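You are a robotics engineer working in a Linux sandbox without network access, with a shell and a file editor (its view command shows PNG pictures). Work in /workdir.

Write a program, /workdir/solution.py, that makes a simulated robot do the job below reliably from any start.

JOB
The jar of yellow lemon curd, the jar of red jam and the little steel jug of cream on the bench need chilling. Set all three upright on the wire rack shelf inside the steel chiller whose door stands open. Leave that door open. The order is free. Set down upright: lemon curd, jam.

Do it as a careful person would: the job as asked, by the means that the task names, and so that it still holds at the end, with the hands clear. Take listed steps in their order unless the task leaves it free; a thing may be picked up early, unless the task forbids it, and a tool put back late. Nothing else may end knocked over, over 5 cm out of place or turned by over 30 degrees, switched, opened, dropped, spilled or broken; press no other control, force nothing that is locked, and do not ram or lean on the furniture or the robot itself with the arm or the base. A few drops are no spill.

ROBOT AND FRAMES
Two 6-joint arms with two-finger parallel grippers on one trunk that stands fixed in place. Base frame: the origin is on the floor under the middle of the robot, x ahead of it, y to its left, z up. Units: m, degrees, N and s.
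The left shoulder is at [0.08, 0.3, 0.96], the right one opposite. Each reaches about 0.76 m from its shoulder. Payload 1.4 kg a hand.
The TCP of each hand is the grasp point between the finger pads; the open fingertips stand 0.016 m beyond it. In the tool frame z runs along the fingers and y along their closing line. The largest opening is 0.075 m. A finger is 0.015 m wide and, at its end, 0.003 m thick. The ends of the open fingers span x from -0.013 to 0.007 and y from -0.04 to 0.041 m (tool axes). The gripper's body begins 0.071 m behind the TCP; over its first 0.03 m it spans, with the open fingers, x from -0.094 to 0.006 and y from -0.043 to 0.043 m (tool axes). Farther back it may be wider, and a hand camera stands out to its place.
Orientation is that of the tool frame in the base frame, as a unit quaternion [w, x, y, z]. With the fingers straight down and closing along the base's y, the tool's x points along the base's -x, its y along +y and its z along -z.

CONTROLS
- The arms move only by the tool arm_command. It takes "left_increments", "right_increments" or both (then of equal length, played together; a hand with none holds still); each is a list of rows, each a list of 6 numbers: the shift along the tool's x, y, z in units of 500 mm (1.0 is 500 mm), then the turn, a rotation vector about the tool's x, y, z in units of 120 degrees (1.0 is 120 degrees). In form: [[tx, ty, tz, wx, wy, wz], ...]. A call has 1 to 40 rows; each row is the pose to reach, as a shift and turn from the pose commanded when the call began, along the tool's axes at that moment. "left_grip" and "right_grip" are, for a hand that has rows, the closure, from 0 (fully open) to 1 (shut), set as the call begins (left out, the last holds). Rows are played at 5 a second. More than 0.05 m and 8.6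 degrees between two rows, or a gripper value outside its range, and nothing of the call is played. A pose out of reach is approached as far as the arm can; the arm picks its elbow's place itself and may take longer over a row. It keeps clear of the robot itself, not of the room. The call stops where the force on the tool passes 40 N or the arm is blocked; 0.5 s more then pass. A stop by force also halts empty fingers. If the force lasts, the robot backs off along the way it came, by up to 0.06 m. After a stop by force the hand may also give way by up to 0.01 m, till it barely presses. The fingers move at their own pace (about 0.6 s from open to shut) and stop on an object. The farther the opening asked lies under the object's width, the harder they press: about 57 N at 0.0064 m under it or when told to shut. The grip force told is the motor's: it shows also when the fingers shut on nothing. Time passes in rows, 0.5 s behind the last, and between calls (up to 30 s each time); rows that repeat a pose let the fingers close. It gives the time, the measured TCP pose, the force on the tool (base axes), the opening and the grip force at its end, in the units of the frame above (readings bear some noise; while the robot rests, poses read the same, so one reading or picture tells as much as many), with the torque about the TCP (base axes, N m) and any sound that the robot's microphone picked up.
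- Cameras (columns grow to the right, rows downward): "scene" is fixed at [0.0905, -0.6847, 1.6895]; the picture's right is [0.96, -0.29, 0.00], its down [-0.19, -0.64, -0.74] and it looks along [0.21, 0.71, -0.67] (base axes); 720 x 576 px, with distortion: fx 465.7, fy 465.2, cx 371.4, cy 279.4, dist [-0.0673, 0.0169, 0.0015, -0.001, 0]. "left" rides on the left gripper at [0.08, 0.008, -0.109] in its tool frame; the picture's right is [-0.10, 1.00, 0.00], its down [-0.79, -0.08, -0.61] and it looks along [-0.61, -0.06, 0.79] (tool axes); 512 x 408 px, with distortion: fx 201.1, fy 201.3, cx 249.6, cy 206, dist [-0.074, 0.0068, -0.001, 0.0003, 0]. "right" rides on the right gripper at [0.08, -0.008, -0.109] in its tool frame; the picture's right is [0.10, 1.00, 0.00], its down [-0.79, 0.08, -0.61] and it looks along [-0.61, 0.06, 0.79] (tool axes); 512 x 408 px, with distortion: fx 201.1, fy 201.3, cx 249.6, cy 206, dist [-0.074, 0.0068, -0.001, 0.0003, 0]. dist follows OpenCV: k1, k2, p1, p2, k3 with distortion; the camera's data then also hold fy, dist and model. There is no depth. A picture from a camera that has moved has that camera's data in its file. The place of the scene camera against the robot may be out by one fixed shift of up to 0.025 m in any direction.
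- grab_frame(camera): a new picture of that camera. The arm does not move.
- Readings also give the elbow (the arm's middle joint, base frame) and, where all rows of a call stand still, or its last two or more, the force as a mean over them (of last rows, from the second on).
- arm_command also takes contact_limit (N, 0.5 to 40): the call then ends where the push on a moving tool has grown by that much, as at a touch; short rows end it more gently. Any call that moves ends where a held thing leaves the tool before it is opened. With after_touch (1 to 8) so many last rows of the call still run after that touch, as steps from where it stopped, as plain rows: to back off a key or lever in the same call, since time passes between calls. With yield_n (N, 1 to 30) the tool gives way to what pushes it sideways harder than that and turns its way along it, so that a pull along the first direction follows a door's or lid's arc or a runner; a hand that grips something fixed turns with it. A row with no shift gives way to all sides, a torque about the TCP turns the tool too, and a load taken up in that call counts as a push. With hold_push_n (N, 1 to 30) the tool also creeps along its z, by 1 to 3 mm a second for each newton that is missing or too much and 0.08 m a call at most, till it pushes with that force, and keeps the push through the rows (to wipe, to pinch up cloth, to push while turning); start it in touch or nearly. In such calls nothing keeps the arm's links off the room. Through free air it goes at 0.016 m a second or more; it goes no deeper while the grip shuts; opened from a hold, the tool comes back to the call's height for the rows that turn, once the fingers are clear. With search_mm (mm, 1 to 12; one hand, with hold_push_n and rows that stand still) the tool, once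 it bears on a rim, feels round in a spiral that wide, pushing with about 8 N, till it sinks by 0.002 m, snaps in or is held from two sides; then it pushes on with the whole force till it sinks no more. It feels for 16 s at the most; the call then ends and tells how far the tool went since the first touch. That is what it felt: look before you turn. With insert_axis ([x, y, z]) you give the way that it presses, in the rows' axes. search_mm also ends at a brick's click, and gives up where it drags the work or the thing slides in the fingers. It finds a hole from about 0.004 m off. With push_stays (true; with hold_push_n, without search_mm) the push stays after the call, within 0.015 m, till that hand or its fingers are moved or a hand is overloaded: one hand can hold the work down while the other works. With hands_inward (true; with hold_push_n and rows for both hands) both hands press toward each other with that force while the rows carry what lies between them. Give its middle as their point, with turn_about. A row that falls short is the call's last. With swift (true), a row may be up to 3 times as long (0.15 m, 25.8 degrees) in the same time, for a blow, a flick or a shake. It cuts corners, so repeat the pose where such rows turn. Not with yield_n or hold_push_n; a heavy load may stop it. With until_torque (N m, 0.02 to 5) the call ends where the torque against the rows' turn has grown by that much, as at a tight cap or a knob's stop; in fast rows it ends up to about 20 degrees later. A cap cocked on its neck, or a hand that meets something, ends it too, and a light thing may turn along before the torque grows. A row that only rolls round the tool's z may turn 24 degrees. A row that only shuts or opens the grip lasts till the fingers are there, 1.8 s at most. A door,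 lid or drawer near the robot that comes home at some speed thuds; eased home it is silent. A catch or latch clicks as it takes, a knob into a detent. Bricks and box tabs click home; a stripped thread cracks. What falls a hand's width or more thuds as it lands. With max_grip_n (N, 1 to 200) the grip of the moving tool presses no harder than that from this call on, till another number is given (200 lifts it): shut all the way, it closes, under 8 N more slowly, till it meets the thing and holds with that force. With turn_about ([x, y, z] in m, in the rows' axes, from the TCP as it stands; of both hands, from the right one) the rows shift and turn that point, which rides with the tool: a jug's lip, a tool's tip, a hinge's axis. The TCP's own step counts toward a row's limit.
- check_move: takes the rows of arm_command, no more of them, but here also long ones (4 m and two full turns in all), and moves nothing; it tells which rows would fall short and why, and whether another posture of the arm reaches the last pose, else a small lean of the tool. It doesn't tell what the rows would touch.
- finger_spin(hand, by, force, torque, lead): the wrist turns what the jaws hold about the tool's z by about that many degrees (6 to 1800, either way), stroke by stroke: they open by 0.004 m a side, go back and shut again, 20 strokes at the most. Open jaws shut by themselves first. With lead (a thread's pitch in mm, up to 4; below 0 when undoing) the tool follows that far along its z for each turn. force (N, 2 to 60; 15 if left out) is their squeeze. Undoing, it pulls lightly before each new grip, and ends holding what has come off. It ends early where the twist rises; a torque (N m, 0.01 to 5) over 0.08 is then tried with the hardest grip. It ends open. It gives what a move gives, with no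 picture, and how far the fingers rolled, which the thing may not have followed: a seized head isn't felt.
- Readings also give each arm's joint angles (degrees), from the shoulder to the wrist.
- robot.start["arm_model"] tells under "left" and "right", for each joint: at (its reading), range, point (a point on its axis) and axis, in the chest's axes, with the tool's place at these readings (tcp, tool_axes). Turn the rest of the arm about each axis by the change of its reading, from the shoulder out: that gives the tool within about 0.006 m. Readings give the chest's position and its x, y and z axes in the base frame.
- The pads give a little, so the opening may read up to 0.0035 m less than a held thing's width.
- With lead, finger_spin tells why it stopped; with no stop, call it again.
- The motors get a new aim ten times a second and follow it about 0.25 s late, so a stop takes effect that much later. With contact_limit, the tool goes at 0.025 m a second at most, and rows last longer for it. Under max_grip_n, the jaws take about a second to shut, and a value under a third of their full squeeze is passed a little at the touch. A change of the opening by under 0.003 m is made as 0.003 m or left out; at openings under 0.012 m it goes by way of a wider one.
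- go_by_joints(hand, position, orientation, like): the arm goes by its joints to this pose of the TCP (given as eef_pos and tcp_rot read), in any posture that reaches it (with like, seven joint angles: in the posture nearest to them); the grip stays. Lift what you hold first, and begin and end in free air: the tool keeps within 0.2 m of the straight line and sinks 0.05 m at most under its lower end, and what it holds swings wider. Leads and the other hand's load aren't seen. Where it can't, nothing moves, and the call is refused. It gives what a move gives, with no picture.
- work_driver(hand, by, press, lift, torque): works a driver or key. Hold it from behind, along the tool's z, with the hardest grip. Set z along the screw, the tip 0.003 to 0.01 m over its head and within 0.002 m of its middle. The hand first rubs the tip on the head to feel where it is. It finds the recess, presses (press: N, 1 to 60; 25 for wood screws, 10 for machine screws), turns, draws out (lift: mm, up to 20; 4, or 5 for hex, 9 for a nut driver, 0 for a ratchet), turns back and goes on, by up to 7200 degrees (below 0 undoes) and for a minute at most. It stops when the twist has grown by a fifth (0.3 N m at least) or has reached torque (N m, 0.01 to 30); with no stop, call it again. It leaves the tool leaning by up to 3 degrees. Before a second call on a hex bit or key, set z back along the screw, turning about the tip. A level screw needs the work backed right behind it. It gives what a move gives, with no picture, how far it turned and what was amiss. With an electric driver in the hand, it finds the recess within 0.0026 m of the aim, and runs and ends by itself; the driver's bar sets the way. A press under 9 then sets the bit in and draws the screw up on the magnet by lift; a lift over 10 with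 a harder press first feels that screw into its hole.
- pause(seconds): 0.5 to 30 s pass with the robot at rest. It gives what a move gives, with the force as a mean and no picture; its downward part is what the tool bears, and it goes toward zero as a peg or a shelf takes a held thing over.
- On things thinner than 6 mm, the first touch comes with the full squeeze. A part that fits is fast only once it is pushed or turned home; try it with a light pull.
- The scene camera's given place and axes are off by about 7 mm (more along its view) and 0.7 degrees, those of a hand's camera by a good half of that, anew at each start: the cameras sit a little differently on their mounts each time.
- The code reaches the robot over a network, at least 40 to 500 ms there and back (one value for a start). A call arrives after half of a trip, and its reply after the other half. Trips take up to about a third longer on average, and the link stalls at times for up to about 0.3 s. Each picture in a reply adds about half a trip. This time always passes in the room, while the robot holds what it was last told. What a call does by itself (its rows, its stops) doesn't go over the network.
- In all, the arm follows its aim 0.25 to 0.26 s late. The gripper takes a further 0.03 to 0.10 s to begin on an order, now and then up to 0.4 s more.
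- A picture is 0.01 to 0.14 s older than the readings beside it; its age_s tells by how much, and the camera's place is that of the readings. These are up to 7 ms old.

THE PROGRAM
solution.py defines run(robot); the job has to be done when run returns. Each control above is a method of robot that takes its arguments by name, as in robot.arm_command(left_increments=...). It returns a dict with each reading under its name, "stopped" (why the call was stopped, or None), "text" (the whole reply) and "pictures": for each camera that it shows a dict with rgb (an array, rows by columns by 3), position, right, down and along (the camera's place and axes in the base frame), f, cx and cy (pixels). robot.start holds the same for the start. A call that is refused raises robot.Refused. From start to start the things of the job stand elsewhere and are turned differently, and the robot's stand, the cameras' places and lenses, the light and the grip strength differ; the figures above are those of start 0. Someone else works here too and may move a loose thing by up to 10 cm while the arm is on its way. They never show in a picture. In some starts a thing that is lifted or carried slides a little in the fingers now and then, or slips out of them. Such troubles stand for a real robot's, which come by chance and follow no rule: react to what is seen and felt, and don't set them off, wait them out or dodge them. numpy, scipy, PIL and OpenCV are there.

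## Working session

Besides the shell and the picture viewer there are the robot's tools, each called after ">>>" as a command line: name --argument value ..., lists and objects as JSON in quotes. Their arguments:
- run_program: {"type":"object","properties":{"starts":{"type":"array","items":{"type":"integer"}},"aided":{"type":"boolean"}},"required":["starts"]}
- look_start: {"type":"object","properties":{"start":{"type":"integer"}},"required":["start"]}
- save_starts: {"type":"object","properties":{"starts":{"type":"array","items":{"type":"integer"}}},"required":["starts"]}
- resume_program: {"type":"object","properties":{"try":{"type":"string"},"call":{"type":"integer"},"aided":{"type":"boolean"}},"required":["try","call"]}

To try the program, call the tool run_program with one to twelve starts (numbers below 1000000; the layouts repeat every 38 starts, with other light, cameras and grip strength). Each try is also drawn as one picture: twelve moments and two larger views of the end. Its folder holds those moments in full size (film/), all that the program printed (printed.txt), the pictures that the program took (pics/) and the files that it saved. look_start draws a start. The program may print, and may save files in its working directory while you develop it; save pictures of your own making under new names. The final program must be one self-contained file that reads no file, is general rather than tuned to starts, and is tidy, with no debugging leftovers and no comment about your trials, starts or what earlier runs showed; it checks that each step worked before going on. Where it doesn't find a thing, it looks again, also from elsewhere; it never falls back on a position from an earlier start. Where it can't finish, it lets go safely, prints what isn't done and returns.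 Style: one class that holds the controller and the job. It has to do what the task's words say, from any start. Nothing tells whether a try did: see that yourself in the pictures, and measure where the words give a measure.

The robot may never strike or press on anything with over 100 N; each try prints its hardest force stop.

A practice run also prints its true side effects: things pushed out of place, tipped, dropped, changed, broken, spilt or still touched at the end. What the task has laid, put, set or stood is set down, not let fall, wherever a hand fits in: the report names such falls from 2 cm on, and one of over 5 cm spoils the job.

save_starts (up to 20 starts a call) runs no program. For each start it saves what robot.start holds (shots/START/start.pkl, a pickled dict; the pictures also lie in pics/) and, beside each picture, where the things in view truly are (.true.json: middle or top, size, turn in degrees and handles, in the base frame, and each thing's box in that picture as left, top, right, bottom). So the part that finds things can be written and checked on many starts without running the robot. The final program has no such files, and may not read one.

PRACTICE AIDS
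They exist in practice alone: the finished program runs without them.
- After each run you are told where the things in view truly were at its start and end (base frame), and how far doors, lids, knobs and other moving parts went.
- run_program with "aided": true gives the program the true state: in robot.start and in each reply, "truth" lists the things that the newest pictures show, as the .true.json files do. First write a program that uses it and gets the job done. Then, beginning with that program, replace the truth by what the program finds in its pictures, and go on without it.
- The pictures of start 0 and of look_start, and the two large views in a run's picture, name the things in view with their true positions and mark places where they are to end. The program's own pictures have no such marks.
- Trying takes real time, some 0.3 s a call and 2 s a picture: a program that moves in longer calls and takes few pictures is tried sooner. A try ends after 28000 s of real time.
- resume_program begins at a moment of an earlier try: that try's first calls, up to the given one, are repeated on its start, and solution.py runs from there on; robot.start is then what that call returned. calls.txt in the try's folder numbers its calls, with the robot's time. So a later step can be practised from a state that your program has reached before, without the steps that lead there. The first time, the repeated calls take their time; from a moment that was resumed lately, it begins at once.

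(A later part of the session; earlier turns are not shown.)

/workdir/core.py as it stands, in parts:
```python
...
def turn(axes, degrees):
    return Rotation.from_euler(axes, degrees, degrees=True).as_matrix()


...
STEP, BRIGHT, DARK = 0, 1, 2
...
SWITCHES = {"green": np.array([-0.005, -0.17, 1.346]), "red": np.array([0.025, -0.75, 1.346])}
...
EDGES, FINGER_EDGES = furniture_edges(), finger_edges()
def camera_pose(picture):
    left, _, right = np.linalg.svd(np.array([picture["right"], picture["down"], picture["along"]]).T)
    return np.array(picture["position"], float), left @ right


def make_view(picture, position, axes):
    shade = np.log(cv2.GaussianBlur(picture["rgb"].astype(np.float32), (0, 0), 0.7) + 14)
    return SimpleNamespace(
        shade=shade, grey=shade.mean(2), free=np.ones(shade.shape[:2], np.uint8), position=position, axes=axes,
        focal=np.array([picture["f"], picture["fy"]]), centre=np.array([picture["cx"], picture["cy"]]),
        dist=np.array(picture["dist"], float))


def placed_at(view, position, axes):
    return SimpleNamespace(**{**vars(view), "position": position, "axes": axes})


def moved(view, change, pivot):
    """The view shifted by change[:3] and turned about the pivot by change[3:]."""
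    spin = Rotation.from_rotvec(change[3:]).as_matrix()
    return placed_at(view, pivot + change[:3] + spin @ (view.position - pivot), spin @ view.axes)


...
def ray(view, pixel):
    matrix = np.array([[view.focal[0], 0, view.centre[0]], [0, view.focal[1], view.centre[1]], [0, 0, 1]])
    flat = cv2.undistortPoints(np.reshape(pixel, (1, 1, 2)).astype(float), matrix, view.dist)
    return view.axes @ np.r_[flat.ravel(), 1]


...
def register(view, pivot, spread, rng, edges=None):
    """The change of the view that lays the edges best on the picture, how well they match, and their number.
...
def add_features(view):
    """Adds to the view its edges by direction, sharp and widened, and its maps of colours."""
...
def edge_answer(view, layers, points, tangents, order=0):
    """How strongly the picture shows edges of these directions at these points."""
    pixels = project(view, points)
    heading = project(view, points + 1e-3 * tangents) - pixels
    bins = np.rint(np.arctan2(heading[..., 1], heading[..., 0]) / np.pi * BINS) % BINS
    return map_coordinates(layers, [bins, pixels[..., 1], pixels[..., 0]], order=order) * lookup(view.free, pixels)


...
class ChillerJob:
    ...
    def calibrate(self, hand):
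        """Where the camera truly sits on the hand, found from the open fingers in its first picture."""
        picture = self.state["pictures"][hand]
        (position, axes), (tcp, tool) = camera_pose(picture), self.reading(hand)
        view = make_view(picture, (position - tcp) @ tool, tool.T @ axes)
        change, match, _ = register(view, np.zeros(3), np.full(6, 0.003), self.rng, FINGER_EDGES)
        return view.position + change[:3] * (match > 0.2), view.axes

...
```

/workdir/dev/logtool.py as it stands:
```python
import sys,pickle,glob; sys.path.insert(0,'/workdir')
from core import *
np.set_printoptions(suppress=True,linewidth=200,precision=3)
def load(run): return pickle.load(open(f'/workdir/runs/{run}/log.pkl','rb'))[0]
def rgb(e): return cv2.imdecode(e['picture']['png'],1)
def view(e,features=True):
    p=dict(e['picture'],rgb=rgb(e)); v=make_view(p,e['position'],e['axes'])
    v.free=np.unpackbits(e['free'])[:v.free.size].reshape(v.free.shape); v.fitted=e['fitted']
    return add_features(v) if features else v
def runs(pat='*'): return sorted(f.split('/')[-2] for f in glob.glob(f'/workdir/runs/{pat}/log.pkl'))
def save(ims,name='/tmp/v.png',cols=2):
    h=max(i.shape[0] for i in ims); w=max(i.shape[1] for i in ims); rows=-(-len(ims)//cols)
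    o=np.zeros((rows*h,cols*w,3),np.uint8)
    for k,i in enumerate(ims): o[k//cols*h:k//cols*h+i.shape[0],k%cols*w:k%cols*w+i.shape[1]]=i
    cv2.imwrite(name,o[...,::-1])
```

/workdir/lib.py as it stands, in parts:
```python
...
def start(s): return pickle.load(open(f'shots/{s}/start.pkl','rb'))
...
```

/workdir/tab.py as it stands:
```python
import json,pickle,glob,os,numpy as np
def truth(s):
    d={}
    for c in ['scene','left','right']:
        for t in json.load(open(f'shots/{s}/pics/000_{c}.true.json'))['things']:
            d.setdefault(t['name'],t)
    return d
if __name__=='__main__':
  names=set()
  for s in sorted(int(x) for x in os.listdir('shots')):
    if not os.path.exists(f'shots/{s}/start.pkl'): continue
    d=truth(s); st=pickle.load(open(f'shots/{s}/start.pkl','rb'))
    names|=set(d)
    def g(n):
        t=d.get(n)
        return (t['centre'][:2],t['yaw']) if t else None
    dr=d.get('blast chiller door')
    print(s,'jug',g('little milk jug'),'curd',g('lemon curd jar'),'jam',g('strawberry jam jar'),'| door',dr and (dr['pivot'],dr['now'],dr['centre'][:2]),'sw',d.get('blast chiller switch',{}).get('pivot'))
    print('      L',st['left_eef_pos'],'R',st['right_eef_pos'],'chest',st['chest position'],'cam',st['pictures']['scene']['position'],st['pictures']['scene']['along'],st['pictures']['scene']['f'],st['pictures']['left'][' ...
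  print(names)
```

```bash
cd /workdir && ls shots | wc -l; ls shots | tr '\n' ' '; ls dev; cat runs/065_start1026/pics/000_scene.json; cat > /tmp/dbg.py <<'E'
import sys,json,numpy as np,cv2
sys.path.insert(0,'/workdir')
from core import *
np.set_printoptions(suppress=True,precision=3,linewidth=200)
d='runs/065_start1026/pics/000_scene'
j=json.load(open(d+'.json'));print(j)
E
python /tmp/dbg.py
```

```text
74
0 1 10 11 12 13 14 15 16 17 18 19 2 20 21 22 23 24 25 26 27 28 29 3 30 31 32 33 35 36 37 38 39 4 40 41 42 43 44 45 46 47 48 49 5 50 51 52 53 54 55 56 57 58 59 6 60 61 62 63 64 65 66 67 68 69 7 70 71 73 74 75 8 9 calls.py
carry.py
ev1.py
ev2.py
ev3.py
ev4.py
exp1_tail.py
exp2.py
exp3.py
exp4.py
exp5.py
exp6.py
exp_base.py
exp_block.py
exp_block2.py
exp_probe.py
faults.py
fuzz.py
held.py
loaded.py
logtool.py
mem.py
planall.py
r1.py
r2.py
rebuild.py
routes.py
run_dev.py
run_final.py
run_truth.py
scenes.py
show.py
show2.py
showlog.py
slips.py
sub.py
t1.py
t2.py
tail.py
tail_truth.py
{"position": [0.2624, -0.5909, 1.8514], "right": [0.9919, -0.1267, 0.0], "down": [-0.0887, -0.6941, -0.7144], "along": [0.0905, 0.7087, -0.6997], "f": 734.8, "cx": 371.4, "cy": 279.4, "fy": 733.9, "dist": [-0.0673, 0.0169, 0.0015, -0.001, 0], "model": "radial", "age_s": 0.12}{'position': [0.2624, -0.5909, 1.8514], 'right': [0.9919, -0.1267, 0.0], 'down': [-0.0887, -0.6941, -0.7144], 'along': [0.0905, 0.7087, -0.6997], 'f': 734.8, 'cx': 371.4, 'cy': 279.4, 'fy': 733.9, 'dist': [-0.0673, 0.0169, 0.0015, -0.001, 0], 'model': 'radial', 'age_s': 0.12}
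```

>>> save_starts --starts '[1026,2000,2001,2002,2003,2004,2005,2006,2007,2008,2009,2011,2012,2013,2014,2015,2016,2017,2018,2019]'

```text
shots/1026: start.pkl, pics/000_scene.true.json, pics/000_right.true.json, pics/000_left.true.json
shots/2000: start.pkl, pics/000_scene.true.json, pics/000_right.true.json, pics/000_left.true.json
shots/2001: start.pkl, pics/000_scene.true.json, pics/000_right.true.json, pics/000_left.true.json
shots/2002: start.pkl, pics/000_scene.true.json, pics/000_right.true.json, pics/000_left.true.json
shots/2003: start.pkl, pics/000_scene.true.json, pics/000_right.true.json, pics/000_left.true.json
shots/2004: start.pkl, pics/000_scene.true.json, pics/000_right.true.json, pics/000_left.true.json
shots/2005: start.pkl, pics/000_scene.true.json, pics/000_right.true.json, pics/000_left.true.json
shots/2006: start.pkl, pics/000_scene.true.json, pics/000_right.true.json, pics/000_left.true.json
shots/2007: start.pkl, pics/000_scene.true.json, pics/000_right.true.json, pics/000_left.true.json
shots/2008: start.pkl, pics/000_scene.true.json, pics/000_right.true.json, pics/000_left.true.json
shots/2009: start.pkl, pics/000_scene.true.json, pics/000_right.true.json, pics/000_left.true.json
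shots/2011: start.pkl, pics/000_scene.true.json, pics/000_right.true.json, pics/000_left.true.json
shots/2012: start.pkl, pics/000_scene.true.json, pics/000_right.true.json, pics/000_left.true.json
shots/2013: start.pkl, pics/000_scene.true.json, pics/000_right.true.json, pics/000_left.true.json
shots/2014: start.pkl, pics/000_scene.true.json, pics/000_right.true.json, pics/000_left.true.json
shots/2015: start.pkl, pics/000_scene.true.json, pics/000_right.true.json, pics/000_left.true.json
shots/2016: start.pkl, pics/000_scene.true.json, pics/000_right.true.json, pics/000_left.true.json
shots/2017: start.pkl, pics/000_scene.true.json, pics/000_right.true.json, pics/000_left.true.json
shots/2018: start.pkl, pics/000_scene.true.json, pics/000_right.true.json, pics/000_left.true.json
shots/2019: start.pkl, pics/000_scene.true.json, pics/000_right.true.json, pics/000_left.true.json
```

```bash
cd /workdir && cat dev/ev1.py | head -60; cat dev/scenes.py | head -50; cat > /tmp/dbg.py <<'E'
import sys,json,numpy as np,cv2,pickle
sys.path.insert(0,'/workdir')
from core import *
import core
np.set_printoptions(suppress=True,precision=3,linewidth=200)
st=pickle.load(open(f'shots/{sys.argv[1]}/start.pkl','rb'))
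picture=st['pictures']['scene'];rng=np.random.default_rng(0)
position, axes = camera_pose(picture)
view = add_features(make_view(picture, position, axes))
edges = EDGES[EDGES[:, 6] == STEP]
guesses=[]
for colour, switch in SWITCHES.items():
    _, _, stats, centres = cv2.connectedComponentsWithStats((getattr(view, colour) > 0.9).astype(np.uint8))
    for area, pixel in zip(stats[1:, 4], centres[1:]):
        way = ray(view, pixel)
        if area>10: print(colour,area,pixel,area*((switch[2]-position[2])/way[2]/view.focal[0])**2)
        for drop in np.arange(-0.03, 0.031, 0.01):
            distance = (switch[2] + drop - position[2]) / way[2]
            if not (distance > 0.1 and 1e-4 < area * (distance / view.focal[0]) ** 2 < 1.2e-3):
                continue
            for yaw in np.arange(-90, 90, 2.0):
                spin=turn('z',yaw)
                guess = placed_at(view, switch - spin @ (distance * way), spin @ axes)
                if guess.position[0] < 0.15:
                    guesses.append((edge_answer(guess, view.wide, edges[:, :3], edges[:, 3:6]).sum(), guess,colour,pixel,drop,yaw))
for s,guess,colour,pixel,drop,yaw in sorted(guesses, key=lambda pair: -pair[0])[:14]:
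    change, match, count = register(guess, SWITCHES["green"], np.array([0.015] * 3 + [0.012, 0.012, 0.025]), rng)
    print(f'{s:.1f}',colour,pixel,f'{drop:.2f}',yaw,guess.position,f'match {match:.2f} count {count}',change)
E
python /tmp/dbg.py 1026
```

```text
from logtool import *
from scipy.ndimage import maximum_filter
import time,copy
for r in runs(sys.argv[1]):
    L=load(r); print(r)
    for i,e in enumerate(L):
        if e['held'] or e['stage']=='end': continue
        v=view(e); out=f"{i:2d} {e['stage'][:4]} {e['camera'][0]} {int(e['fitted'])}"
        for n in SHAPES:
            t=e['truth'][n]
            if t is None or n not in e['fresh'] or t[2]>8: out+=' |'+' '*38; continue
            w=copy.copy(v)
            if n=='jug':
                for m in ('jam','lemon curd'):
                    if e['truth'][m] is not None: hide(w,JAR,e['truth'][m][0])
            d=np.linalg.norm(t[0]-v.position); onrack=t[0][2]>1
            step=0.003
            feet=lattice(np.arange(0.03,0.16,step) if onrack else np.arange(-.125,.06,step),np.arange(t[0][1]-.15,t[0][1]+.15,step),[RACK if onrack else BENCH])[:,:,0]
            s=likeness(w,n,feet.reshape(-1,3)).reshape(feet.shape[:2]); feet=feet.reshape(-1,3); s=s.ravel()
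            dist=np.linalg.norm((feet-t[0])[:,:2],axis=1); near=dist<0.015
            f=feet[near][np.argmax(s[near])]
            f2=sharpen(w,SHAPES[n],f,0.005,0.006*(e['camera']!='scene'))
            out+=f" | {n[:3]} d{d:.2f} {s[near].max():5.2f}/{s[dist>.03].max():5.2f}>{likeness(w,n,f2[None])[0]:5.2f} "+' '.join(f'{x:3.0f}' for x in (f2-t[0])*1e3)
        print(out)
# cache registered scene views of the saved shots as log-like entries
from logtool import *
import os; os.chdir('/workdir')
import lib,json
NAMES={'lemon curd':'lemon curd jar','jam':'strawberry jam jar','jug':'little milk jug'}
out=[]
for s in lib.ALL:
    p=lib.start(s)['pictures']['scene']; r=find_chiller(p,np.random.default_rng(0)); yaw,o=lib.room(s)
    if r is None: print(s,'NONE'); continue
    v=r[2]; T=lib.truth(s); tr={}
    for n in NAMES:
        t=T.get(NAMES[n])
        if t is None: tr[n]=None; continue
        c=np.array(t['centre']); c[2]=.9
        if n=='jug': a=np.radians(t['yaw']); c-=0.0095*np.array([np.cos(a),np.sin(a),0])
        tr[n]=(turn('z',-np.degrees(yaw))@(c-o),t['yaw']-np.degrees(yaw),0)
    q={k:x for k,x in p.items() if k!='rgb'}; q['png']=cv2.imencode('.png',p['rgb'])[1]
    dy=np.degrees(np.arctan2(r[0][1,0],r[0][0,0])-yaw); do=np.linalg.norm(r[1]-o)
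    if abs(dy)>1.5 or do>.03: print(s,dy,do)
    out.append(dict(camera='scene',picture=q,position=v.position,axes=v.axes,fitted=True,free=np.packbits(v.free),stage=f's{s}',held=None,truth=tr,fresh=[n for n in tr if tr[n]]))
os.makedirs('runs/000_scenes',exist_ok=True); pickle.dump((out,[]),open('runs/000_scenes/log.pkl','wb'))
green 3440 [117.142  55.643] 0.00710690017603576
green 18 [136.833  61.889] 3.6196343491674825e-05
green 316 [458.168 204.633] 0.0003805653555669949
green 426 [363.556 356.479] 0.0003357365669453394
red 832 [421.709 491.149] 0.00047865588706593593
red 30 [437.6   497.133] 1.703434460783485e-05
red 13 [629.692 559.154] 6.4502493510439674e-06
55.4 red [421.709 491.149] 0.03 10.0 [ 0.002 -1.02   1.821] match 0.26 count 522 [-0.    -0.004 -0.003  0.001  0.015 -0.01 ]
54.8 red [421.709 491.149] 0.02 10.0 [ 0.001 -1.025  1.831] match 0.26 count 538 [-0.001  0.011  0.002 -0.008  0.012 -0.01 ]
52.5 red [421.709 491.149] -0.01 10.0 [-0.    -1.042  1.861] match 0.25 count 540 [ 0.     0.017  0.018  0.001  0.013 -0.01 ]
51.4 red [421.709 491.149] 0.00 10.0 [ 0.    -1.037  1.851] match 0.25 count 543 [ 0.    -0.008  0.012 -0.012  0.015 -0.011]
50.9 red [421.709 491.149] -0.02 10.0 [-0.001 -1.048  1.871] match 0.25 count 546 [ 0.001  0.009  0.025 -0.007  0.014 -0.01 ]
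49.5 red [421.709 491.149] 0.01 10.0 [ 0.001 -1.031  1.841] match 0.26 count 542 [ 0.     0.013  0.012  0.     0.014 -0.01 ]
48.8 green [458.168 204.633] -0.03 0.0 [-0.19  -0.823  1.881] match 0.41 count 461 [ 0.013  0.056 -0.044  0.012  0.015  0.001]
47.4 green [458.168 204.633] -0.02 0.0 [-0.187 -0.811  1.871] match 0.43 count 462 [ 0.009  0.042 -0.033  0.011  0.014  0.   ]
47.4 red [421.709 491.149] -0.03 10.0 [-0.001 -1.054  1.881] match 0.26 count 551 [ 0.002  0.014  0.012 -0.006  0.016 -0.012]
40.3 green [458.168 204.633] -0.01 0.0 [-0.183 -0.799  1.861] match 0.45 count 463 [ 0.006  0.03  -0.023  0.01   0.015 -0.001]
36.5 green [363.556 356.479] -0.01 0.0 [-0.052 -0.594  1.861] match 0.30 count 320 [ 0.019 -0.006  0.004  0.008  0.03   0.02 ]
34.7 green [363.556 356.479] -0.03 0.0 [-0.054 -0.61   1.881] match 0.29 count 314 [0.02  0.005 0.004 0.006 0.031 0.019]
34.1 green [363.556 356.479] 0.00 0.0 [-0.051 -0.586  1.851] match 0.29 count 313 [ 0.019 -0.007  0.015 -0.006  0.031  0.022]
33.7 green [363.556 356.479] -0.02 0.0 [-0.053 -0.602  1.871] match 0.31 count 305 [0.02  0.014 0.005 0.002 0.031 0.02 ]
```

>>> save_starts --starts '[2020,2021,2022,2023,2024,2025,2026,2027,2028,2029,2030,2031,2032,2033,2034,2035,2036,2037,2038,2039]'

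```text
shots/2020: start.pkl, pics/000_scene.true.json, pics/000_right.true.json, pics/000_left.true.json
shots/2021: start.pkl, pics/000_scene.true.json, pics/000_right.true.json, pics/000_left.true.json
shots/2022: start.pkl, pics/000_scene.true.json, pics/000_right.true.json, pics/000_left.true.json
shots/2023: start.pkl, pics/000_scene.true.json, pics/000_right.true.json, pics/000_left.true.json
shots/2024: start.pkl, pics/000_scene.true.json, pics/000_right.true.json, pics/000_left.true.json
shots/2025: start.pkl, pics/000_scene.true.json, pics/000_right.true.json, pics/000_left.true.json
shots/2026: start.pkl, pics/000_scene.true.json, pics/000_right.true.json, pics/000_left.true.json
shots/2027: start.pkl, pics/000_scene.true.json, pics/000_right.true.json, pics/000_left.true.json
shots/2028: start.pkl, pics/000_scene.true.json, pics/000_right.true.json, pics/000_left.true.json
shots/2029: start.pkl, pics/000_scene.true.json, pics/000_right.true.json, pics/000_left.true.json
shots/2030: start.pkl, pics/000_scene.true.json, pics/000_right.true.json, pics/000_left.true.json
shots/2031: start.pkl, pics/000_scene.true.json, pics/000_right.true.json, pics/000_left.true.json
shots/2032: start.pkl, pics/000_scene.true.json, pics/000_right.true.json, pics/000_left.true.json
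shots/2033: start.pkl, pics/000_scene.true.json, pics/000_right.true.json, pics/000_left.true.json
shots/2034: start.pkl, pics/000_scene.true.json, pics/000_right.true.json, pics/000_left.true.json
shots/2035: start.pkl, pics/000_scene.true.json, pics/000_right.true.json, pics/000_left.true.json
shots/2036: start.pkl, pics/000_scene.true.json, pics/000_right.true.json, pics/000_left.true.json
shots/2037: start.pkl, pics/000_scene.true.json, pics/000_right.true.json, pics/000_left.true.json
shots/2038: start.pkl, pics/000_scene.true.json, pics/000_right.true.json, pics/000_left.true.json
shots/2039: start.pkl, pics/000_scene.true.json, pics/000_right.true.json, pics/000_left.true.json
```

>>> save_starts --starts '[2040,2041,2042,2043,2044,2045,2046,2047,2049,2050,2051,2052,2053,2054,2055,2056,2057,2058,2059,2060]'

```text
shots/2040: start.pkl, pics/000_scene.true.json, pics/000_right.true.json, pics/000_left.true.json
shots/2041: start.pkl, pics/000_scene.true.json, pics/000_right.true.json, pics/000_left.true.json
shots/2042: start.pkl, pics/000_scene.true.json, pics/000_right.true.json, pics/000_left.true.json
shots/2043: start.pkl, pics/000_scene.true.json, pics/000_right.true.json, pics/000_left.true.json
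shots/2044: start.pkl, pics/000_scene.true.json, pics/000_right.true.json, pics/000_left.true.json
shots/2045: start.pkl, pics/000_scene.true.json, pics/000_right.true.json, pics/000_left.true.json
shots/2046: start.pkl, pics/000_scene.true.json, pics/000_right.true.json, pics/000_left.true.json
shots/2047: start.pkl, pics/000_scene.true.json, pics/000_right.true.json, pics/000_left.true.json
shots/2049: start.pkl, pics/000_scene.true.json, pics/000_right.true.json, pics/000_left.true.json
shots/2050: start.pkl, pics/000_scene.true.json, pics/000_right.true.json, pics/000_left.true.json
shots/2051: start.pkl, pics/000_scene.true.json, pics/000_right.true.json, pics/000_left.true.json
shots/2052: start.pkl, pics/000_scene.true.json, pics/000_right.true.json, pics/000_left.true.json
shots/2053: start.pkl, pics/000_scene.true.json, pics/000_right.true.json, pics/000_left.true.json
shots/2054: start.pkl, pics/000_scene.true.json, pics/000_right.true.json, pics/000_left.true.json
shots/2055: start.pkl, pics/000_scene.true.json, pics/000_right.true.json, pics/000_left.true.json
shots/2056: start.pkl, pics/000_scene.true.json, pics/000_right.true.json, pics/000_left.true.json
shots/2057: start.pkl, pics/000_scene.true.json, pics/000_right.true.json, pics/000_left.true.json
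shots/2058: start.pkl, pics/000_scene.true.json, pics/000_right.true.json, pics/000_left.true.json
shots/2059: start.pkl, pics/000_scene.true.json, pics/000_right.true.json, pics/000_left.true.json
shots/2060: start.pkl, pics/000_scene.true.json, pics/000_right.true.json, pics/000_left.true.json
```

>>> save_starts --starts '[2061,2062,2063,2064,2065,2066,2067,2068,2069,2070,2071,2072,2073,2074,2075,2076,2077,2078,2079,2080]'

```text
shots/2061: start.pkl, pics/000_scene.true.json, pics/000_right.true.json, pics/000_left.true.json
shots/2062: start.pkl, pics/000_scene.true.json, pics/000_right.true.json, pics/000_left.true.json
shots/2063: start.pkl, pics/000_scene.true.json, pics/000_right.true.json, pics/000_left.true.json
shots/2064: start.pkl, pics/000_scene.true.json, pics/000_right.true.json, pics/000_left.true.json
shots/2065: start.pkl, pics/000_scene.true.json, pics/000_right.true.json, pics/000_left.true.json
shots/2066: start.pkl, pics/000_scene.true.json, pics/000_right.true.json, pics/000_left.true.json
shots/2067: start.pkl, pics/000_scene.true.json, pics/000_right.true.json, pics/000_left.true.json
shots/2068: start.pkl, pics/000_scene.true.json, pics/000_right.true.json, pics/000_left.true.json
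shots/2069: start.pkl, pics/000_scene.true.json, pics/000_right.true.json, pics/000_left.true.json
shots/2070: start.pkl, pics/000_scene.true.json, pics/000_right.true.json, pics/000_left.true.json
shots/2071: start.pkl, pics/000_scene.true.json, pics/000_right.true.json, pics/000_left.true.json
shots/2072: start.pkl, pics/000_scene.true.json, pics/000_right.true.json, pics/000_left.true.json
shots/2073: start.pkl, pics/000_scene.true.json, pics/000_right.true.json, pics/000_left.true.json
shots/2074: start.pkl, pics/000_scene.true.json, pics/000_right.true.json, pics/000_left.true.json
shots/2075: start.pkl, pics/000_scene.true.json, pics/000_right.true.json, pics/000_left.true.json
shots/2076: start.pkl, pics/000_scene.true.json, pics/000_right.true.json, pics/000_left.true.json
shots/2077: start.pkl, pics/000_scene.true.json, pics/000_right.true.json, pics/000_left.true.json
shots/2078: start.pkl, pics/000_scene.true.json, pics/000_right.true.json, pics/000_left.true.json
shots/2079: start.pkl, pics/000_scene.true.json, pics/000_right.true.json, pics/000_left.true.json
shots/2080: start.pkl, pics/000_scene.true.json, pics/000_right.true.json, pics/000_left.true.json
```

>>> save_starts --starts '[2081,2082,2083,2084,2085,2087,2088,2089,2090,2091,2092,2093,2094,2095,2096,2097,2098,2099,2100,2101]'

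```text
shots/2081: start.pkl, pics/000_scene.true.json, pics/000_right.true.json, pics/000_left.true.json
shots/2082: start.pkl, pics/000_scene.true.json, pics/000_right.true.json, pics/000_left.true.json
shots/2083: start.pkl, pics/000_scene.true.json, pics/000_right.true.json, pics/000_left.true.json
shots/2084: start.pkl, pics/000_scene.true.json, pics/000_right.true.json, pics/000_left.true.json
shots/2085: start.pkl, pics/000_scene.true.json, pics/000_right.true.json, pics/000_left.true.json
shots/2087: start.pkl, pics/000_scene.true.json, pics/000_right.true.json, pics/000_left.true.json
shots/2088: start.pkl, pics/000_scene.true.json, pics/000_right.true.json, pics/000_left.true.json
shots/2089: start.pkl, pics/000_scene.true.json, pics/000_right.true.json, pics/000_left.true.json
shots/2090: start.pkl, pics/000_scene.true.json, pics/000_right.true.json, pics/000_left.true.json
shots/2091: start.pkl, pics/000_scene.true.json, pics/000_right.true.json, pics/000_left.true.json
shots/2092: start.pkl, pics/000_scene.true.json, pics/000_right.true.json, pics/000_left.true.json
shots/2093: start.pkl, pics/000_scene.true.json, pics/000_right.true.json, pics/000_left.true.json
shots/2094: start.pkl, pics/000_scene.true.json, pics/000_right.true.json, pics/000_left.true.json
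shots/2095: start.pkl, pics/000_scene.true.json, pics/000_right.true.json, pics/000_left.true.json
shots/2096: start.pkl, pics/000_scene.true.json, pics/000_right.true.json, pics/000_left.true.json
shots/2097: start.pkl, pics/000_scene.true.json, pics/000_right.true.json, pics/000_left.true.json
shots/2098: start.pkl, pics/000_scene.true.json, pics/000_right.true.json, pics/000_left.true.json
shots/2099: start.pkl, pics/000_scene.true.json, pics/000_right.true.json, pics/000_left.true.json
shots/2100: start.pkl, pics/000_scene.true.json, pics/000_right.true.json, pics/000_left.true.json
shots/2101: start.pkl, pics/000_scene.true.json, pics/000_right.true.json, pics/000_left.true.json
```

>>> save_starts --starts '[2102,2103,2104,2105,2106,2107,2108,2109,2110,2111,2112,2113,2114,2115,2116,2117,2118,2119,2120,2121]'

```text
shots/2102: start.pkl, pics/000_scene.true.json, pics/000_right.true.json, pics/000_left.true.json
shots/2103: start.pkl, pics/000_scene.true.json, pics/000_right.true.json, pics/000_left.true.json
shots/2104: start.pkl, pics/000_scene.true.json, pics/000_right.true.json, pics/000_left.true.json
shots/2105: start.pkl, pics/000_scene.true.json, pics/000_right.true.json, pics/000_left.true.json
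shots/2106: start.pkl, pics/000_scene.true.json, pics/000_right.true.json, pics/000_left.true.json
shots/2107: start.pkl, pics/000_scene.true.json, pics/000_right.true.json, pics/000_left.true.json
shots/2108: start.pkl, pics/000_scene.true.json, pics/000_right.true.json, pics/000_left.true.json
shots/2109: start.pkl, pics/000_scene.true.json, pics/000_right.true.json, pics/000_left.true.json
shots/2110: start.pkl, pics/000_scene.true.json, pics/000_right.true.json, pics/000_left.true.json
shots/2111: start.pkl, pics/000_scene.true.json, pics/000_right.true.json, pics/000_left.true.json
shots/2112: start.pkl, pics/000_scene.true.json, pics/000_right.true.json, pics/000_left.true.json
shots/2113: start.pkl, pics/000_scene.true.json, pics/000_right.true.json, pics/000_left.true.json
shots/2114: start.pkl, pics/000_scene.true.json, pics/000_right.true.json, pics/000_left.true.json
shots/2115: start.pkl, pics/000_scene.true.json, pics/000_right.true.json, pics/000_left.true.json
shots/2116: start.pkl, pics/000_scene.true.json, pics/000_right.true.json, pics/000_left.true.json
shots/2117: start.pkl, pics/000_scene.true.json, pics/000_right.true.json, pics/000_left.true.json
shots/2118: start.pkl, pics/000_scene.true.json, pics/000_right.true.json, pics/000_left.true.json
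shots/2119: start.pkl, pics/000_scene.true.json, pics/000_right.true.json, pics/000_left.true.json
shots/2120: start.pkl, pics/000_scene.true.json, pics/000_right.true.json, pics/000_left.true.json
shots/2121: start.pkl, pics/000_scene.true.json, pics/000_right.true.json, pics/000_left.true.json
```

>>> save_starts --starts '[2122,2123,2125,2126,2127,2128,2129,2130,2131,2132,2133,2134,2135,2136,2137,2138,2139,2140,2141,2142]'

```text
shots/2122: start.pkl, pics/000_scene.true.json, pics/000_right.true.json, pics/000_left.true.json
shots/2123: start.pkl, pics/000_scene.true.json, pics/000_right.true.json, pics/000_left.true.json
shots/2125: start.pkl, pics/000_scene.true.json, pics/000_right.true.json, pics/000_left.true.json
shots/2126: start.pkl, pics/000_scene.true.json, pics/000_right.true.json, pics/000_left.true.json
shots/2127: start.pkl, pics/000_scene.true.json, pics/000_right.true.json, pics/000_left.true.json
shots/2128: start.pkl, pics/000_scene.true.json, pics/000_right.true.json, pics/000_left.true.json
shots/2129: start.pkl, pics/000_scene.true.json, pics/000_right.true.json, pics/000_left.true.json
shots/2130: start.pkl, pics/000_scene.true.json, pics/000_right.true.json, pics/000_left.true.json
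shots/2131: start.pkl, pics/000_scene.true.json, pics/000_right.true.json, pics/000_left.true.json
shots/2132: start.pkl, pics/000_scene.true.json, pics/000_right.true.json, pics/000_left.true.json
shots/2133: start.pkl, pics/000_scene.true.json, pics/000_right.true.json, pics/000_left.true.json
shots/2134: start.pkl, pics/000_scene.true.json, pics/000_right.true.json, pics/000_left.true.json
shots/2135: start.pkl, pics/000_scene.true.json, pics/000_right.true.json, pics/000_left.true.json
shots/2136: start.pkl, pics/000_scene.true.json, pics/000_right.true.json, pics/000_left.true.json
shots/2137: start.pkl, pics/000_scene.true.json, pics/000_right.true.json, pics/000_left.true.json
shots/2138: start.pkl, pics/000_scene.true.json, pics/000_right.true.json, pics/000_left.true.json
shots/2139: start.pkl, pics/000_scene.true.json, pics/000_right.true.json, pics/000_left.true.json
shots/2140: start.pkl, pics/000_scene.true.json, pics/000_right.true.json, pics/000_left.true.json
shots/2141: start.pkl, pics/000_scene.true.json, pics/000_right.true.json, pics/000_left.true.json
shots/2142: start.pkl, pics/000_scene.true.json, pics/000_right.true.json, pics/000_left.true.json
```

```bash
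cd /workdir && cat lib.py | head -60; df -h /workdir | tail -1; du -sh shots
```

```text
import json,pickle,os,numpy as np,cv2
from scipy.spatial.transform import Rotation as Rot
from scipy.optimize import least_squares
from tab import truth
np.set_printoptions(precision=4,suppress=True,linewidth=170)
STARTS=[s for s in range(38) if s!=34]; ALL=[s for s in range(76) if s%38!=34]
def start(s): return pickle.load(open(f'shots/{s}/start.pkl','rb'))
class Cam:
    def __init__(s,p):
        s.p=np.array(p['position'],float); R=np.array([p['right'],p['down'],p['along']],float).T
        u,_,v=np.linalg.svd(R); s.R=u@v
        s.K=np.array([[p['f'],0,p['cx']],[0,p.get('fy',p['f']),p['cy']],[0,0,1.]]); s.d=np.array(p.get('dist',[0]*5),float); s.rgb=p.get('rgb')
    def moved(s,x):
        import copy; c=copy.copy(s); c.p=s.p+x[:3]; c.R=Rot.from_rotvec(x[3:6]).as_matrix()@s.R; return c
    def proj(s,P):
        P=np.atleast_2d(np.asarray(P,float)); q=(P-s.p)@s.R; z=np.maximum(q[:,2],1e-3); x=q[:,0]/z; y=q[:,1]/z
        r2=np.minimum(x*x+y*y,6); k1,k2,p1,p2,k3=s.d; g=1+k1*r2+k2*r2*r2+k3*r2**3
        xd=x*g+2*p1*x*y+p2*(r2+2*x*x); yd=y*g+p1*(r2+2*y*y)+2*p2*x*y
        return np.stack([s.K[0,0]*xd+s.K[0,2],s.K[1,1]*yd+s.K[1,2]],1)
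    def ray(s,uv):
        uv=np.atleast_2d(np.asarray(uv,float))
        n=cv2.undistortPointsIter(uv[:,None,:],s.K,s.d,None,None,(3,40,1e-9))[:,0]
        d=np.c_[n,np.ones(len(n))]@s.R.T; return d/np.linalg.norm(d,axis=1,keepdims=True)
    def hit(s,uv,ax,val):
        d=s.ray(uv); return s.p+d*((val-s.p[ax])/d[:,ax])[:,None]
def room(s):
    """(yaw, origin): origin below the middle of the chiller's front face"""
    d=truth(s)
    if 'blast chiller door' in d:
        t=d['blast chiller door']; pv=np.array(t['pivot']); v=pv[:2]-np.array(t['centre'][:2]); yaw=np.radians(round(np.degrees(np.arctan2(v[1],v[0])-np.arctan2(.017,.247))/5)*5)
        R=Rot.from_euler('z',yaw).as_matrix(); o=pv+R@[0.037,-0.246,0]
    else:
        t=d['blast chiller shelf']; yaw=np.radians(t['yaw']-90); R=Rot.from_euler('z',yaw).as_matrix(); o=np.array(t['top'])+R@[-0.17,0,0]
    o[2]=0; return yaw,o
def roomcam(s,c='scene'):
    cam=Cam(start(s)['pictures'][c]); yaw,o=room(s); R=Rot.from_euler('z',yaw).as_matrix()
    cam.p=R.T@(cam.p-o); cam.R=R.T@cam.R; return cam
/dev/vda        252G  7.8G   74G  10% /
748M	shots
```

```bash
cd /workdir && cat > dev/rooms.py <<'E'
# per blob: best guesses, registered; margins between true and false fits
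import sys,os,pickle,numpy as np,cv2
sys.path.insert(0,'/workdir'); os.chdir('/workdir')
from core import *
import lib
part=int(sys.argv[1]); out={}
for s in sorted(map(int,os.listdir('shots')))[part::2]:
    picture=lib.start(s)['pictures']['scene'];rng=np.random.default_rng(0)
    try: yaw,o=lib.room(s)
    except Exception as e: print(s,'no truth'); continue
    position, axes = camera_pose(picture)
    view = add_features(make_view(picture, position, axes))
    edges = EDGES[EDGES[:, 6] == STEP]; rows=[]
    for colour, switch in SWITCHES.items():
        _, _, stats, centres = cv2.connectedComponentsWithStats((getattr(view, colour) > 0.9).astype(np.uint8))
        for area, pixel in zip(stats[1:, 4], centres[1:]):
            way = ray(view, pixel); guesses=[]
            for drop in np.arange(-0.03, 0.031, 0.01):
                distance = (switch[2] + drop - position[2]) / way[2]
                if not (distance > 0.1 and 1e-4 < area * (distance / view.focal[0]) ** 2 < 1.2e-3): continue
                for spin in turn("z", np.arange(-90, 90, 2.0)[:, None]):
                    guess = placed_at(view, switch - spin @ (distance * way), spin @ axes)
                    if guess.position[0] < 0.15:
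                        guesses.append((edge_answer(guess, view.wide, edges[:, :3], edges[:, 3:6]).sum(), guess))
            for rank,(sc,guess) in enumerate(sorted(guesses, key=lambda pair: -pair[0])[:3]):
                change, match, count = register(guess, SWITCHES["green"], np.array([0.015] * 3 + [0.012, 0.012, 0.025]), rng)
                v=moved(guess, change, SWITCHES["green"]); spin = axes @ v.axes.T
                room = turn("z", np.degrees(np.arctan2(spin[1, 0] - spin[0, 1], spin[0, 0] + spin[1, 1])))
                org=(position - room @ v.position)
                dy=np.degrees(np.arctan2(room[1,0],room[0,0])-yaw); do=np.linalg.norm((org-o)[:2])
                rows.append(dict(colour=colour,pixel=pixel,rank=rank,score=sc,match=match,count=count,dy=dy,do=do,dz=org[2],tilt=np.degrees(np.arccos(min(spin[2,2],1))),size=area*((switch[2]-position[2])/way[2]/view.focal[0])**2))
    out[s]=rows
pickle.dump(out,open(f'/tmp/rooms{part}.pkl','wb'))
E
(time OMP_NUM_THREADS=1 python dev/rooms.py 0) > /tmp/r0.txt 2>&1 &
(time OMP_NUM_THREADS=1 python dev/rooms.py 1) > /tmp/r1.txt 2>&1; wait; cat /tmp/r0.txt /tmp/r1.txt
```

```text
real	5m41.866s
user	5m32.074s
sys	0m1.927s
2031 no truth

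real	4m59.411s
user	4m51.092s
sys	0m1.360s
```

```bash
cd /workdir && cat > /tmp/an.py <<'E'
import pickle,numpy as np
R={**pickle.load(open('/tmp/rooms0.pkl','rb')),**pickle.load(open('/tmp/rooms1.pkl','rb'))}
print(len(R))
good=lambda r: abs(r['dy'])<2 and r['do']<0.04
tm=[];fm=[];old=[]
for s,rows in sorted(R.items()):
    t=[r for r in rows if good(r)]; f=[r for r in rows if not good(r)]
    bt=max(t,key=lambda r:r['match'],default=None); bf=max(f,key=lambda r:r['match'],default=None)
    tm.append(bt['match'] if bt else 0); fm.append(bf['match'] if bf else 0)
    if bt is None or bt['match']<0.40 or (bf and bf['match']>0.33):
        fmt=lambda r: r and f"{r['colour']} m{r['match']:.2f} n{r['count']} sc{r['score']:.0f} dy{r['dy']:.1f} do{r['do']:.3f} dz{r['dz']:.3f} tilt{r['tilt']:.1f}"
        print(s,len(rows)//3,'T',fmt(bt),'| F',fmt(bf))
print(np.percentile(tm,[0,1,2,5,10,50,90]).round(2),np.percentile(fm,[50,90,95,99,100]).round(2))
print('blobs',np.bincount([len(r)//3 for r in R.values()]))
T=[max([r for r in rows if good(r)],key=lambda r:r['match']*r['count']) for rows in R.values() if any(map(good,rows))]
for k in ('dy','do','dz','tilt','count','size'): print(k,np.percentile([r[k] for r in T],[0,1,5,50,95,99,100]).round(5))
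E
python /tmp/an.py
```

```text
213
9 3 T green m0.54 n494 sc117 dy0.5 do0.012 dz0.015 tilt0.4 | F green m0.34 n271 sc25 dy-10.1 do0.284 dz0.024 tilt0.4
10 2 T green m0.52 n509 sc124 dy0.4 do0.006 dz-0.003 tilt0.5 | F green m0.38 n306 sc19 dy0.5 do0.277 dz-0.007 tilt1.6
12 7 T green m0.63 n614 sc130 dy0.1 do0.011 dz0.017 tilt0.4 | F red m0.35 n539 sc78 dy0.1 do0.157 dz0.015 tilt0.2
16 4 T green m0.62 n582 sc171 dy-0.3 do0.001 dz0.015 tilt0.2 | F red m0.36 n527 sc38 dy-0.4 do0.154 dz0.013 tilt0.2
17 4 T green m0.50 n559 sc104 dy0.1 do0.008 dz0.011 tilt0.7 | F green m0.34 n269 sc48 dy-70.4 do0.338 dz-0.018 tilt0.9
18 5 T green m0.53 n502 sc109 dy-0.1 do0.006 dz0.010 tilt0.9 | F green m0.37 n267 sc46 dy-12.4 do0.333 dz-0.030 tilt0.6
32 6 T green m0.61 n671 sc185 dy-0.3 do0.004 dz0.019 tilt0.6 | F red m0.35 n628 sc59 dy-0.6 do0.163 dz0.017 tilt0.4
50 5 T green m0.56 n627 sc149 dy0.4 do0.009 dz0.016 tilt0.8 | F red m0.35 n637 sc77 dy-71.7 do0.357 dz-0.037 tilt0.3
53 3 T green m0.55 n503 sc101 dy0.3 do0.006 dz0.005 tilt1.0 | F green m0.34 n181 sc35 dy83.0 do0.563 dz-0.043 tilt0.1
57 4 T green m0.64 n567 sc97 dy0.4 do0.007 dz0.021 tilt0.3 | F green m0.34 n570 sc72 dy0.4 do0.151 dz0.021 tilt0.2
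64 3 T green m0.51 n526 sc111 dy-0.4 do0.012 dz-0.004 tilt0.5 | F green m0.36 n460 sc22 dy-0.5 do0.079 dz0.016 tilt1.8
70 7 T red m0.60 n596 sc168 dy-0.6 do0.006 dz0.014 tilt0.8 | F red m0.35 n540 sc57 dy-0.4 do0.143 dz0.017 tilt0.5
2007 4 T green m0.59 n566 sc173 dy0.1 do0.012 dz0.030 tilt0.5 | F red m0.35 n517 sc39 dy0.7 do0.142 dz0.033 tilt0.9
2008 7 T red m0.66 n660 sc154 dy0.6 do0.016 dz0.013 tilt0.5 | F green m0.37 n619 sc66 dy0.6 do0.174 dz0.014 tilt0.5
2009 6 T red m0.64 n609 sc142 dy-0.0 do0.011 dz0.012 tilt0.5 | F green m0.36 n576 sc66 dy0.1 do0.167 dz0.015 tilt0.2
2013 2 T green m0.55 n605 sc117 dy0.2 do0.008 dz0.014 tilt0.8 | F red m0.39 n530 sc52 dy-85.4 do0.421 dz0.032 tilt0.7
2030 7 T green m0.57 n656 sc187 dy0.3 do0.008 dz0.012 tilt0.8 | F green m0.41 n378 sc21 dy89.5 do0.584 dz0.018 tilt1.2
2045 3 T green m0.46 n525 sc89 dy0.7 do0.014 dz0.007 tilt0.3 | F green m0.33 n280 sc53 dy-1.8 do0.313 dz0.019 tilt0.2
2051 6 T green m0.54 n656 sc101 dy-0.1 do0.002 dz0.016 tilt0.4 | F red m0.34 n670 sc41 dy-86.6 do0.450 dz-0.010 tilt0.3
2059 5 T green m0.61 n606 sc172 dy0.6 do0.011 dz0.021 tilt0.8 | F green m0.34 n538 sc54 dy0.6 do0.164 dz0.021 tilt0.8
2061 3 T green m0.52 n465 sc93 dy-0.0 do0.013 dz0.012 tilt0.7 | F green m0.34 n263 sc14 dy-12.6 do0.292 dz-0.015 tilt0.5
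2064 6 T red m0.64 n649 sc111 dy-0.2 do0.009 dz0.021 tilt1.3 | F red m0.35 n620 sc52 dy0.0 do0.167 dz0.022 tilt0.4
2067 5 T green m0.51 n671 sc114 dy-0.3 do0.006 dz0.009 tilt0.2 | F green m0.38 n211 sc43 dy82.4 do0.547 dz-0.047 tilt0.7
2075 6 T green m0.64 n621 sc118 dy0.0 do0.010 dz0.010 tilt0.9 | F red m0.35 n266 sc18 dy26.7 do0.463 dz0.026 tilt0.3
2084 6 T green m0.62 n601 sc185 dy-0.2 do0.005 dz0.010 tilt0.5 | F red m0.35 n536 sc58 dy-0.2 do0.162 dz0.009 tilt0.4
2085 5 T green m0.63 n625 sc152 dy-0.1 do0.008 dz0.023 tilt0.6 | F red m0.36 n578 sc63 dy-0.1 do0.160 dz0.023 tilt0.7
2100 5 T green m0.60 n525 sc92 dy-0.6 do0.002 dz0.022 tilt0.6 | F red m0.35 n500 sc31 dy-0.6 do0.150 dz0.010 tilt0.6
2106 5 T green m0.63 n573 sc164 dy0.2 do0.008 dz0.021 tilt0.5 | F red m0.36 n521 sc38 dy0.8 do0.153 dz0.022 tilt0.3
2107 5 T red m0.58 n619 sc102 dy-0.6 do0.016 dz0.015 tilt0.4 | F green m0.34 n558 sc33 dy-0.5 do0.141 dz0.012 tilt0.4
2109 3 T green m0.62 n582 sc137 dy0.1 do0.006 dz0.016 tilt0.6 | F green m0.34 n578 sc57 dy0.1 do0.163 dz0.015 tilt0.6
2122 6 T red m0.65 n673 sc105 dy-0.3 do0.015 dz0.013 tilt0.5 | F red m0.36 n633 sc53 dy0.0 do0.150 dz0.010 tilt0.7
2131 8 T green m0.58 n546 sc141 dy0.2 do0.003 dz0.015 tilt0.6 | F red m0.33 n501 sc41 dy0.1 do0.117 dz0.015 tilt0.6
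2140 7 T green m0.63 n580 sc164 dy-0.3 do0.014 dz0.018 tilt0.4 | F red m0.34 n611 sc55 dy-0.2 do0.136 dz0.001 tilt1.1
[0.44 0.45 0.46 0.48 0.49 0.54 0.6 ] [0.27 0.34 0.36 0.38 0.41]
blobs [ 0  9 28 54 69 31 12  8  2]
dy [-1.04723 -0.62886 -0.53603  0.05407  0.67797  1.01497  1.36358]
do [0.00102 0.00142 0.00281 0.00919 0.01713 0.02622 0.02809]
dz [-7.260e-03 -3.490e-03 -8.000e-05  1.321e-02  2.392e-02  2.869e-02
  3.067e-02]
tilt [0.05085 0.064   0.16668 0.49959 1.08883 1.24474 1.38159]
count [373.   441.48 466.2  591.   684.   703.4  704.  ]
size [0.00016 0.00019 0.00026 0.00042 0.00063 0.00076 0.00104]
```

```bash
cd /workdir && cat > /tmp/an2.py <<'E'
import pickle,numpy as np
R={**pickle.load(open('/tmp/rooms0.pkl','rb')),**pickle.load(open('/tmp/rooms1.pkl','rb'))}
good=lambda r: abs(r['dy'])<2 and r['do']<0.04
for k in (1,2,3):
    res=[];bad=[]
    for s,rows in sorted(R.items()):
        c=[r for r in rows if r['rank']<k and r['match']>0.39]
        b=max(c,key=lambda r:r['match']*r['count'],default=None)
        if b is None or not good(b): bad.append((s,b and round(b['match'],2)))
        else: res.append((b['match'],abs(b['dy']),b['do']))
    print(k,bad,np.percentile(res,[0,1,50,99,100],axis=0).round(3).T.tolist())
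# old rule
bad=[]
for s,rows in sorted(R.items()):
    c=[r for r in sorted(rows,key=lambda r:-r['score'])[:4] if r['match']>0.25]
    b=max(c,key=lambda r:r['match']*r['count'],default=None)
    if b is None or not good(b): bad.append(s)
print('old(approx)',bad)
E
python /tmp/an2.py; cat dev/faults.py | head -120
```

```text
1 [] [[0.414, 0.443, 0.544, 0.635, 0.661], [0.001, 0.004, 0.249, 1.008, 1.3], [0.001, 0.001, 0.009, 0.026, 0.027]]
2 [] [[0.433, 0.443, 0.544, 0.641, 0.661], [0.001, 0.004, 0.248, 1.045, 1.364], [0.001, 0.001, 0.009, 0.026, 0.027]]
3 [] [[0.439, 0.45, 0.544, 0.645, 0.661], [0.001, 0.004, 0.243, 1.045, 1.364], [0.001, 0.001, 0.009, 0.026, 0.028]]
old(approx) []
import sys; sys.path.insert(0,'/workdir'); sys.path.insert(0,'/workdir/dev')
from planall import *
import io,contextlib,traceback
class Faulty(Ideal):
    def boom(self,p):
        if self.live and self.frng.random()<p: raise RuntimeError('injected')
    def follow(self,h,n,*a):
        self.boom(self.p); super().follow(h,n,*a)
        if self.held and self.frng.random()<self.p/2: self.held=None; raise RuntimeError('slip')
    def send(self,h,p,l): self.boom(self.p/3); super().send(h,p,l)
    def step_clear(self,h): pass
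    def survey(self,*a):
        if not self.live:
            for t in self.things: t.foot,t.handle=self.truth[t.name]
            self.live=True
        super().survey()
        for t in self.things:
            if t.foot is None and self.frng.random()<.5: t.foot=self.truth[t.name][0]
            if self.frng.random()<.04:
                t.seen=False
                if not t.on_rack: t.foot=None
            t.seen=t.seen and t.foot is not None
Ideal.survey=lambda self,*a:([setattr(t,'seen',True) for t in self.things],setattr(self,'clear_to',min([t.foot[1]-.05 for t in self.things if not t.on_rack and t.foot is not None]+[self.clear_to or 0])))
for seed in range(int(sys.argv[1]),int(sys.argv[2])):
    s=lib.STARTS[(seed*7)%len(lib.STARTS)]; j=setup(s,False,None); j.__class__=Faulty; j.live=False; j.frng=np.random.default_rng(seed); j.p=[.02,.08,.3][seed%3]
    b=io.StringIO(); t0=time.time()
    try:
        with contextlib.redirect_stdout(b): j.work()
    except Exception: print(traceback.format_exc()[-700:])
    print(seed,s,j.p,j.finished,b.getvalue().count('Trouble'),b.getvalue().count('Not done'),bool(j.held),f'{time.time()-t0:.0f}s',flush=True)
```

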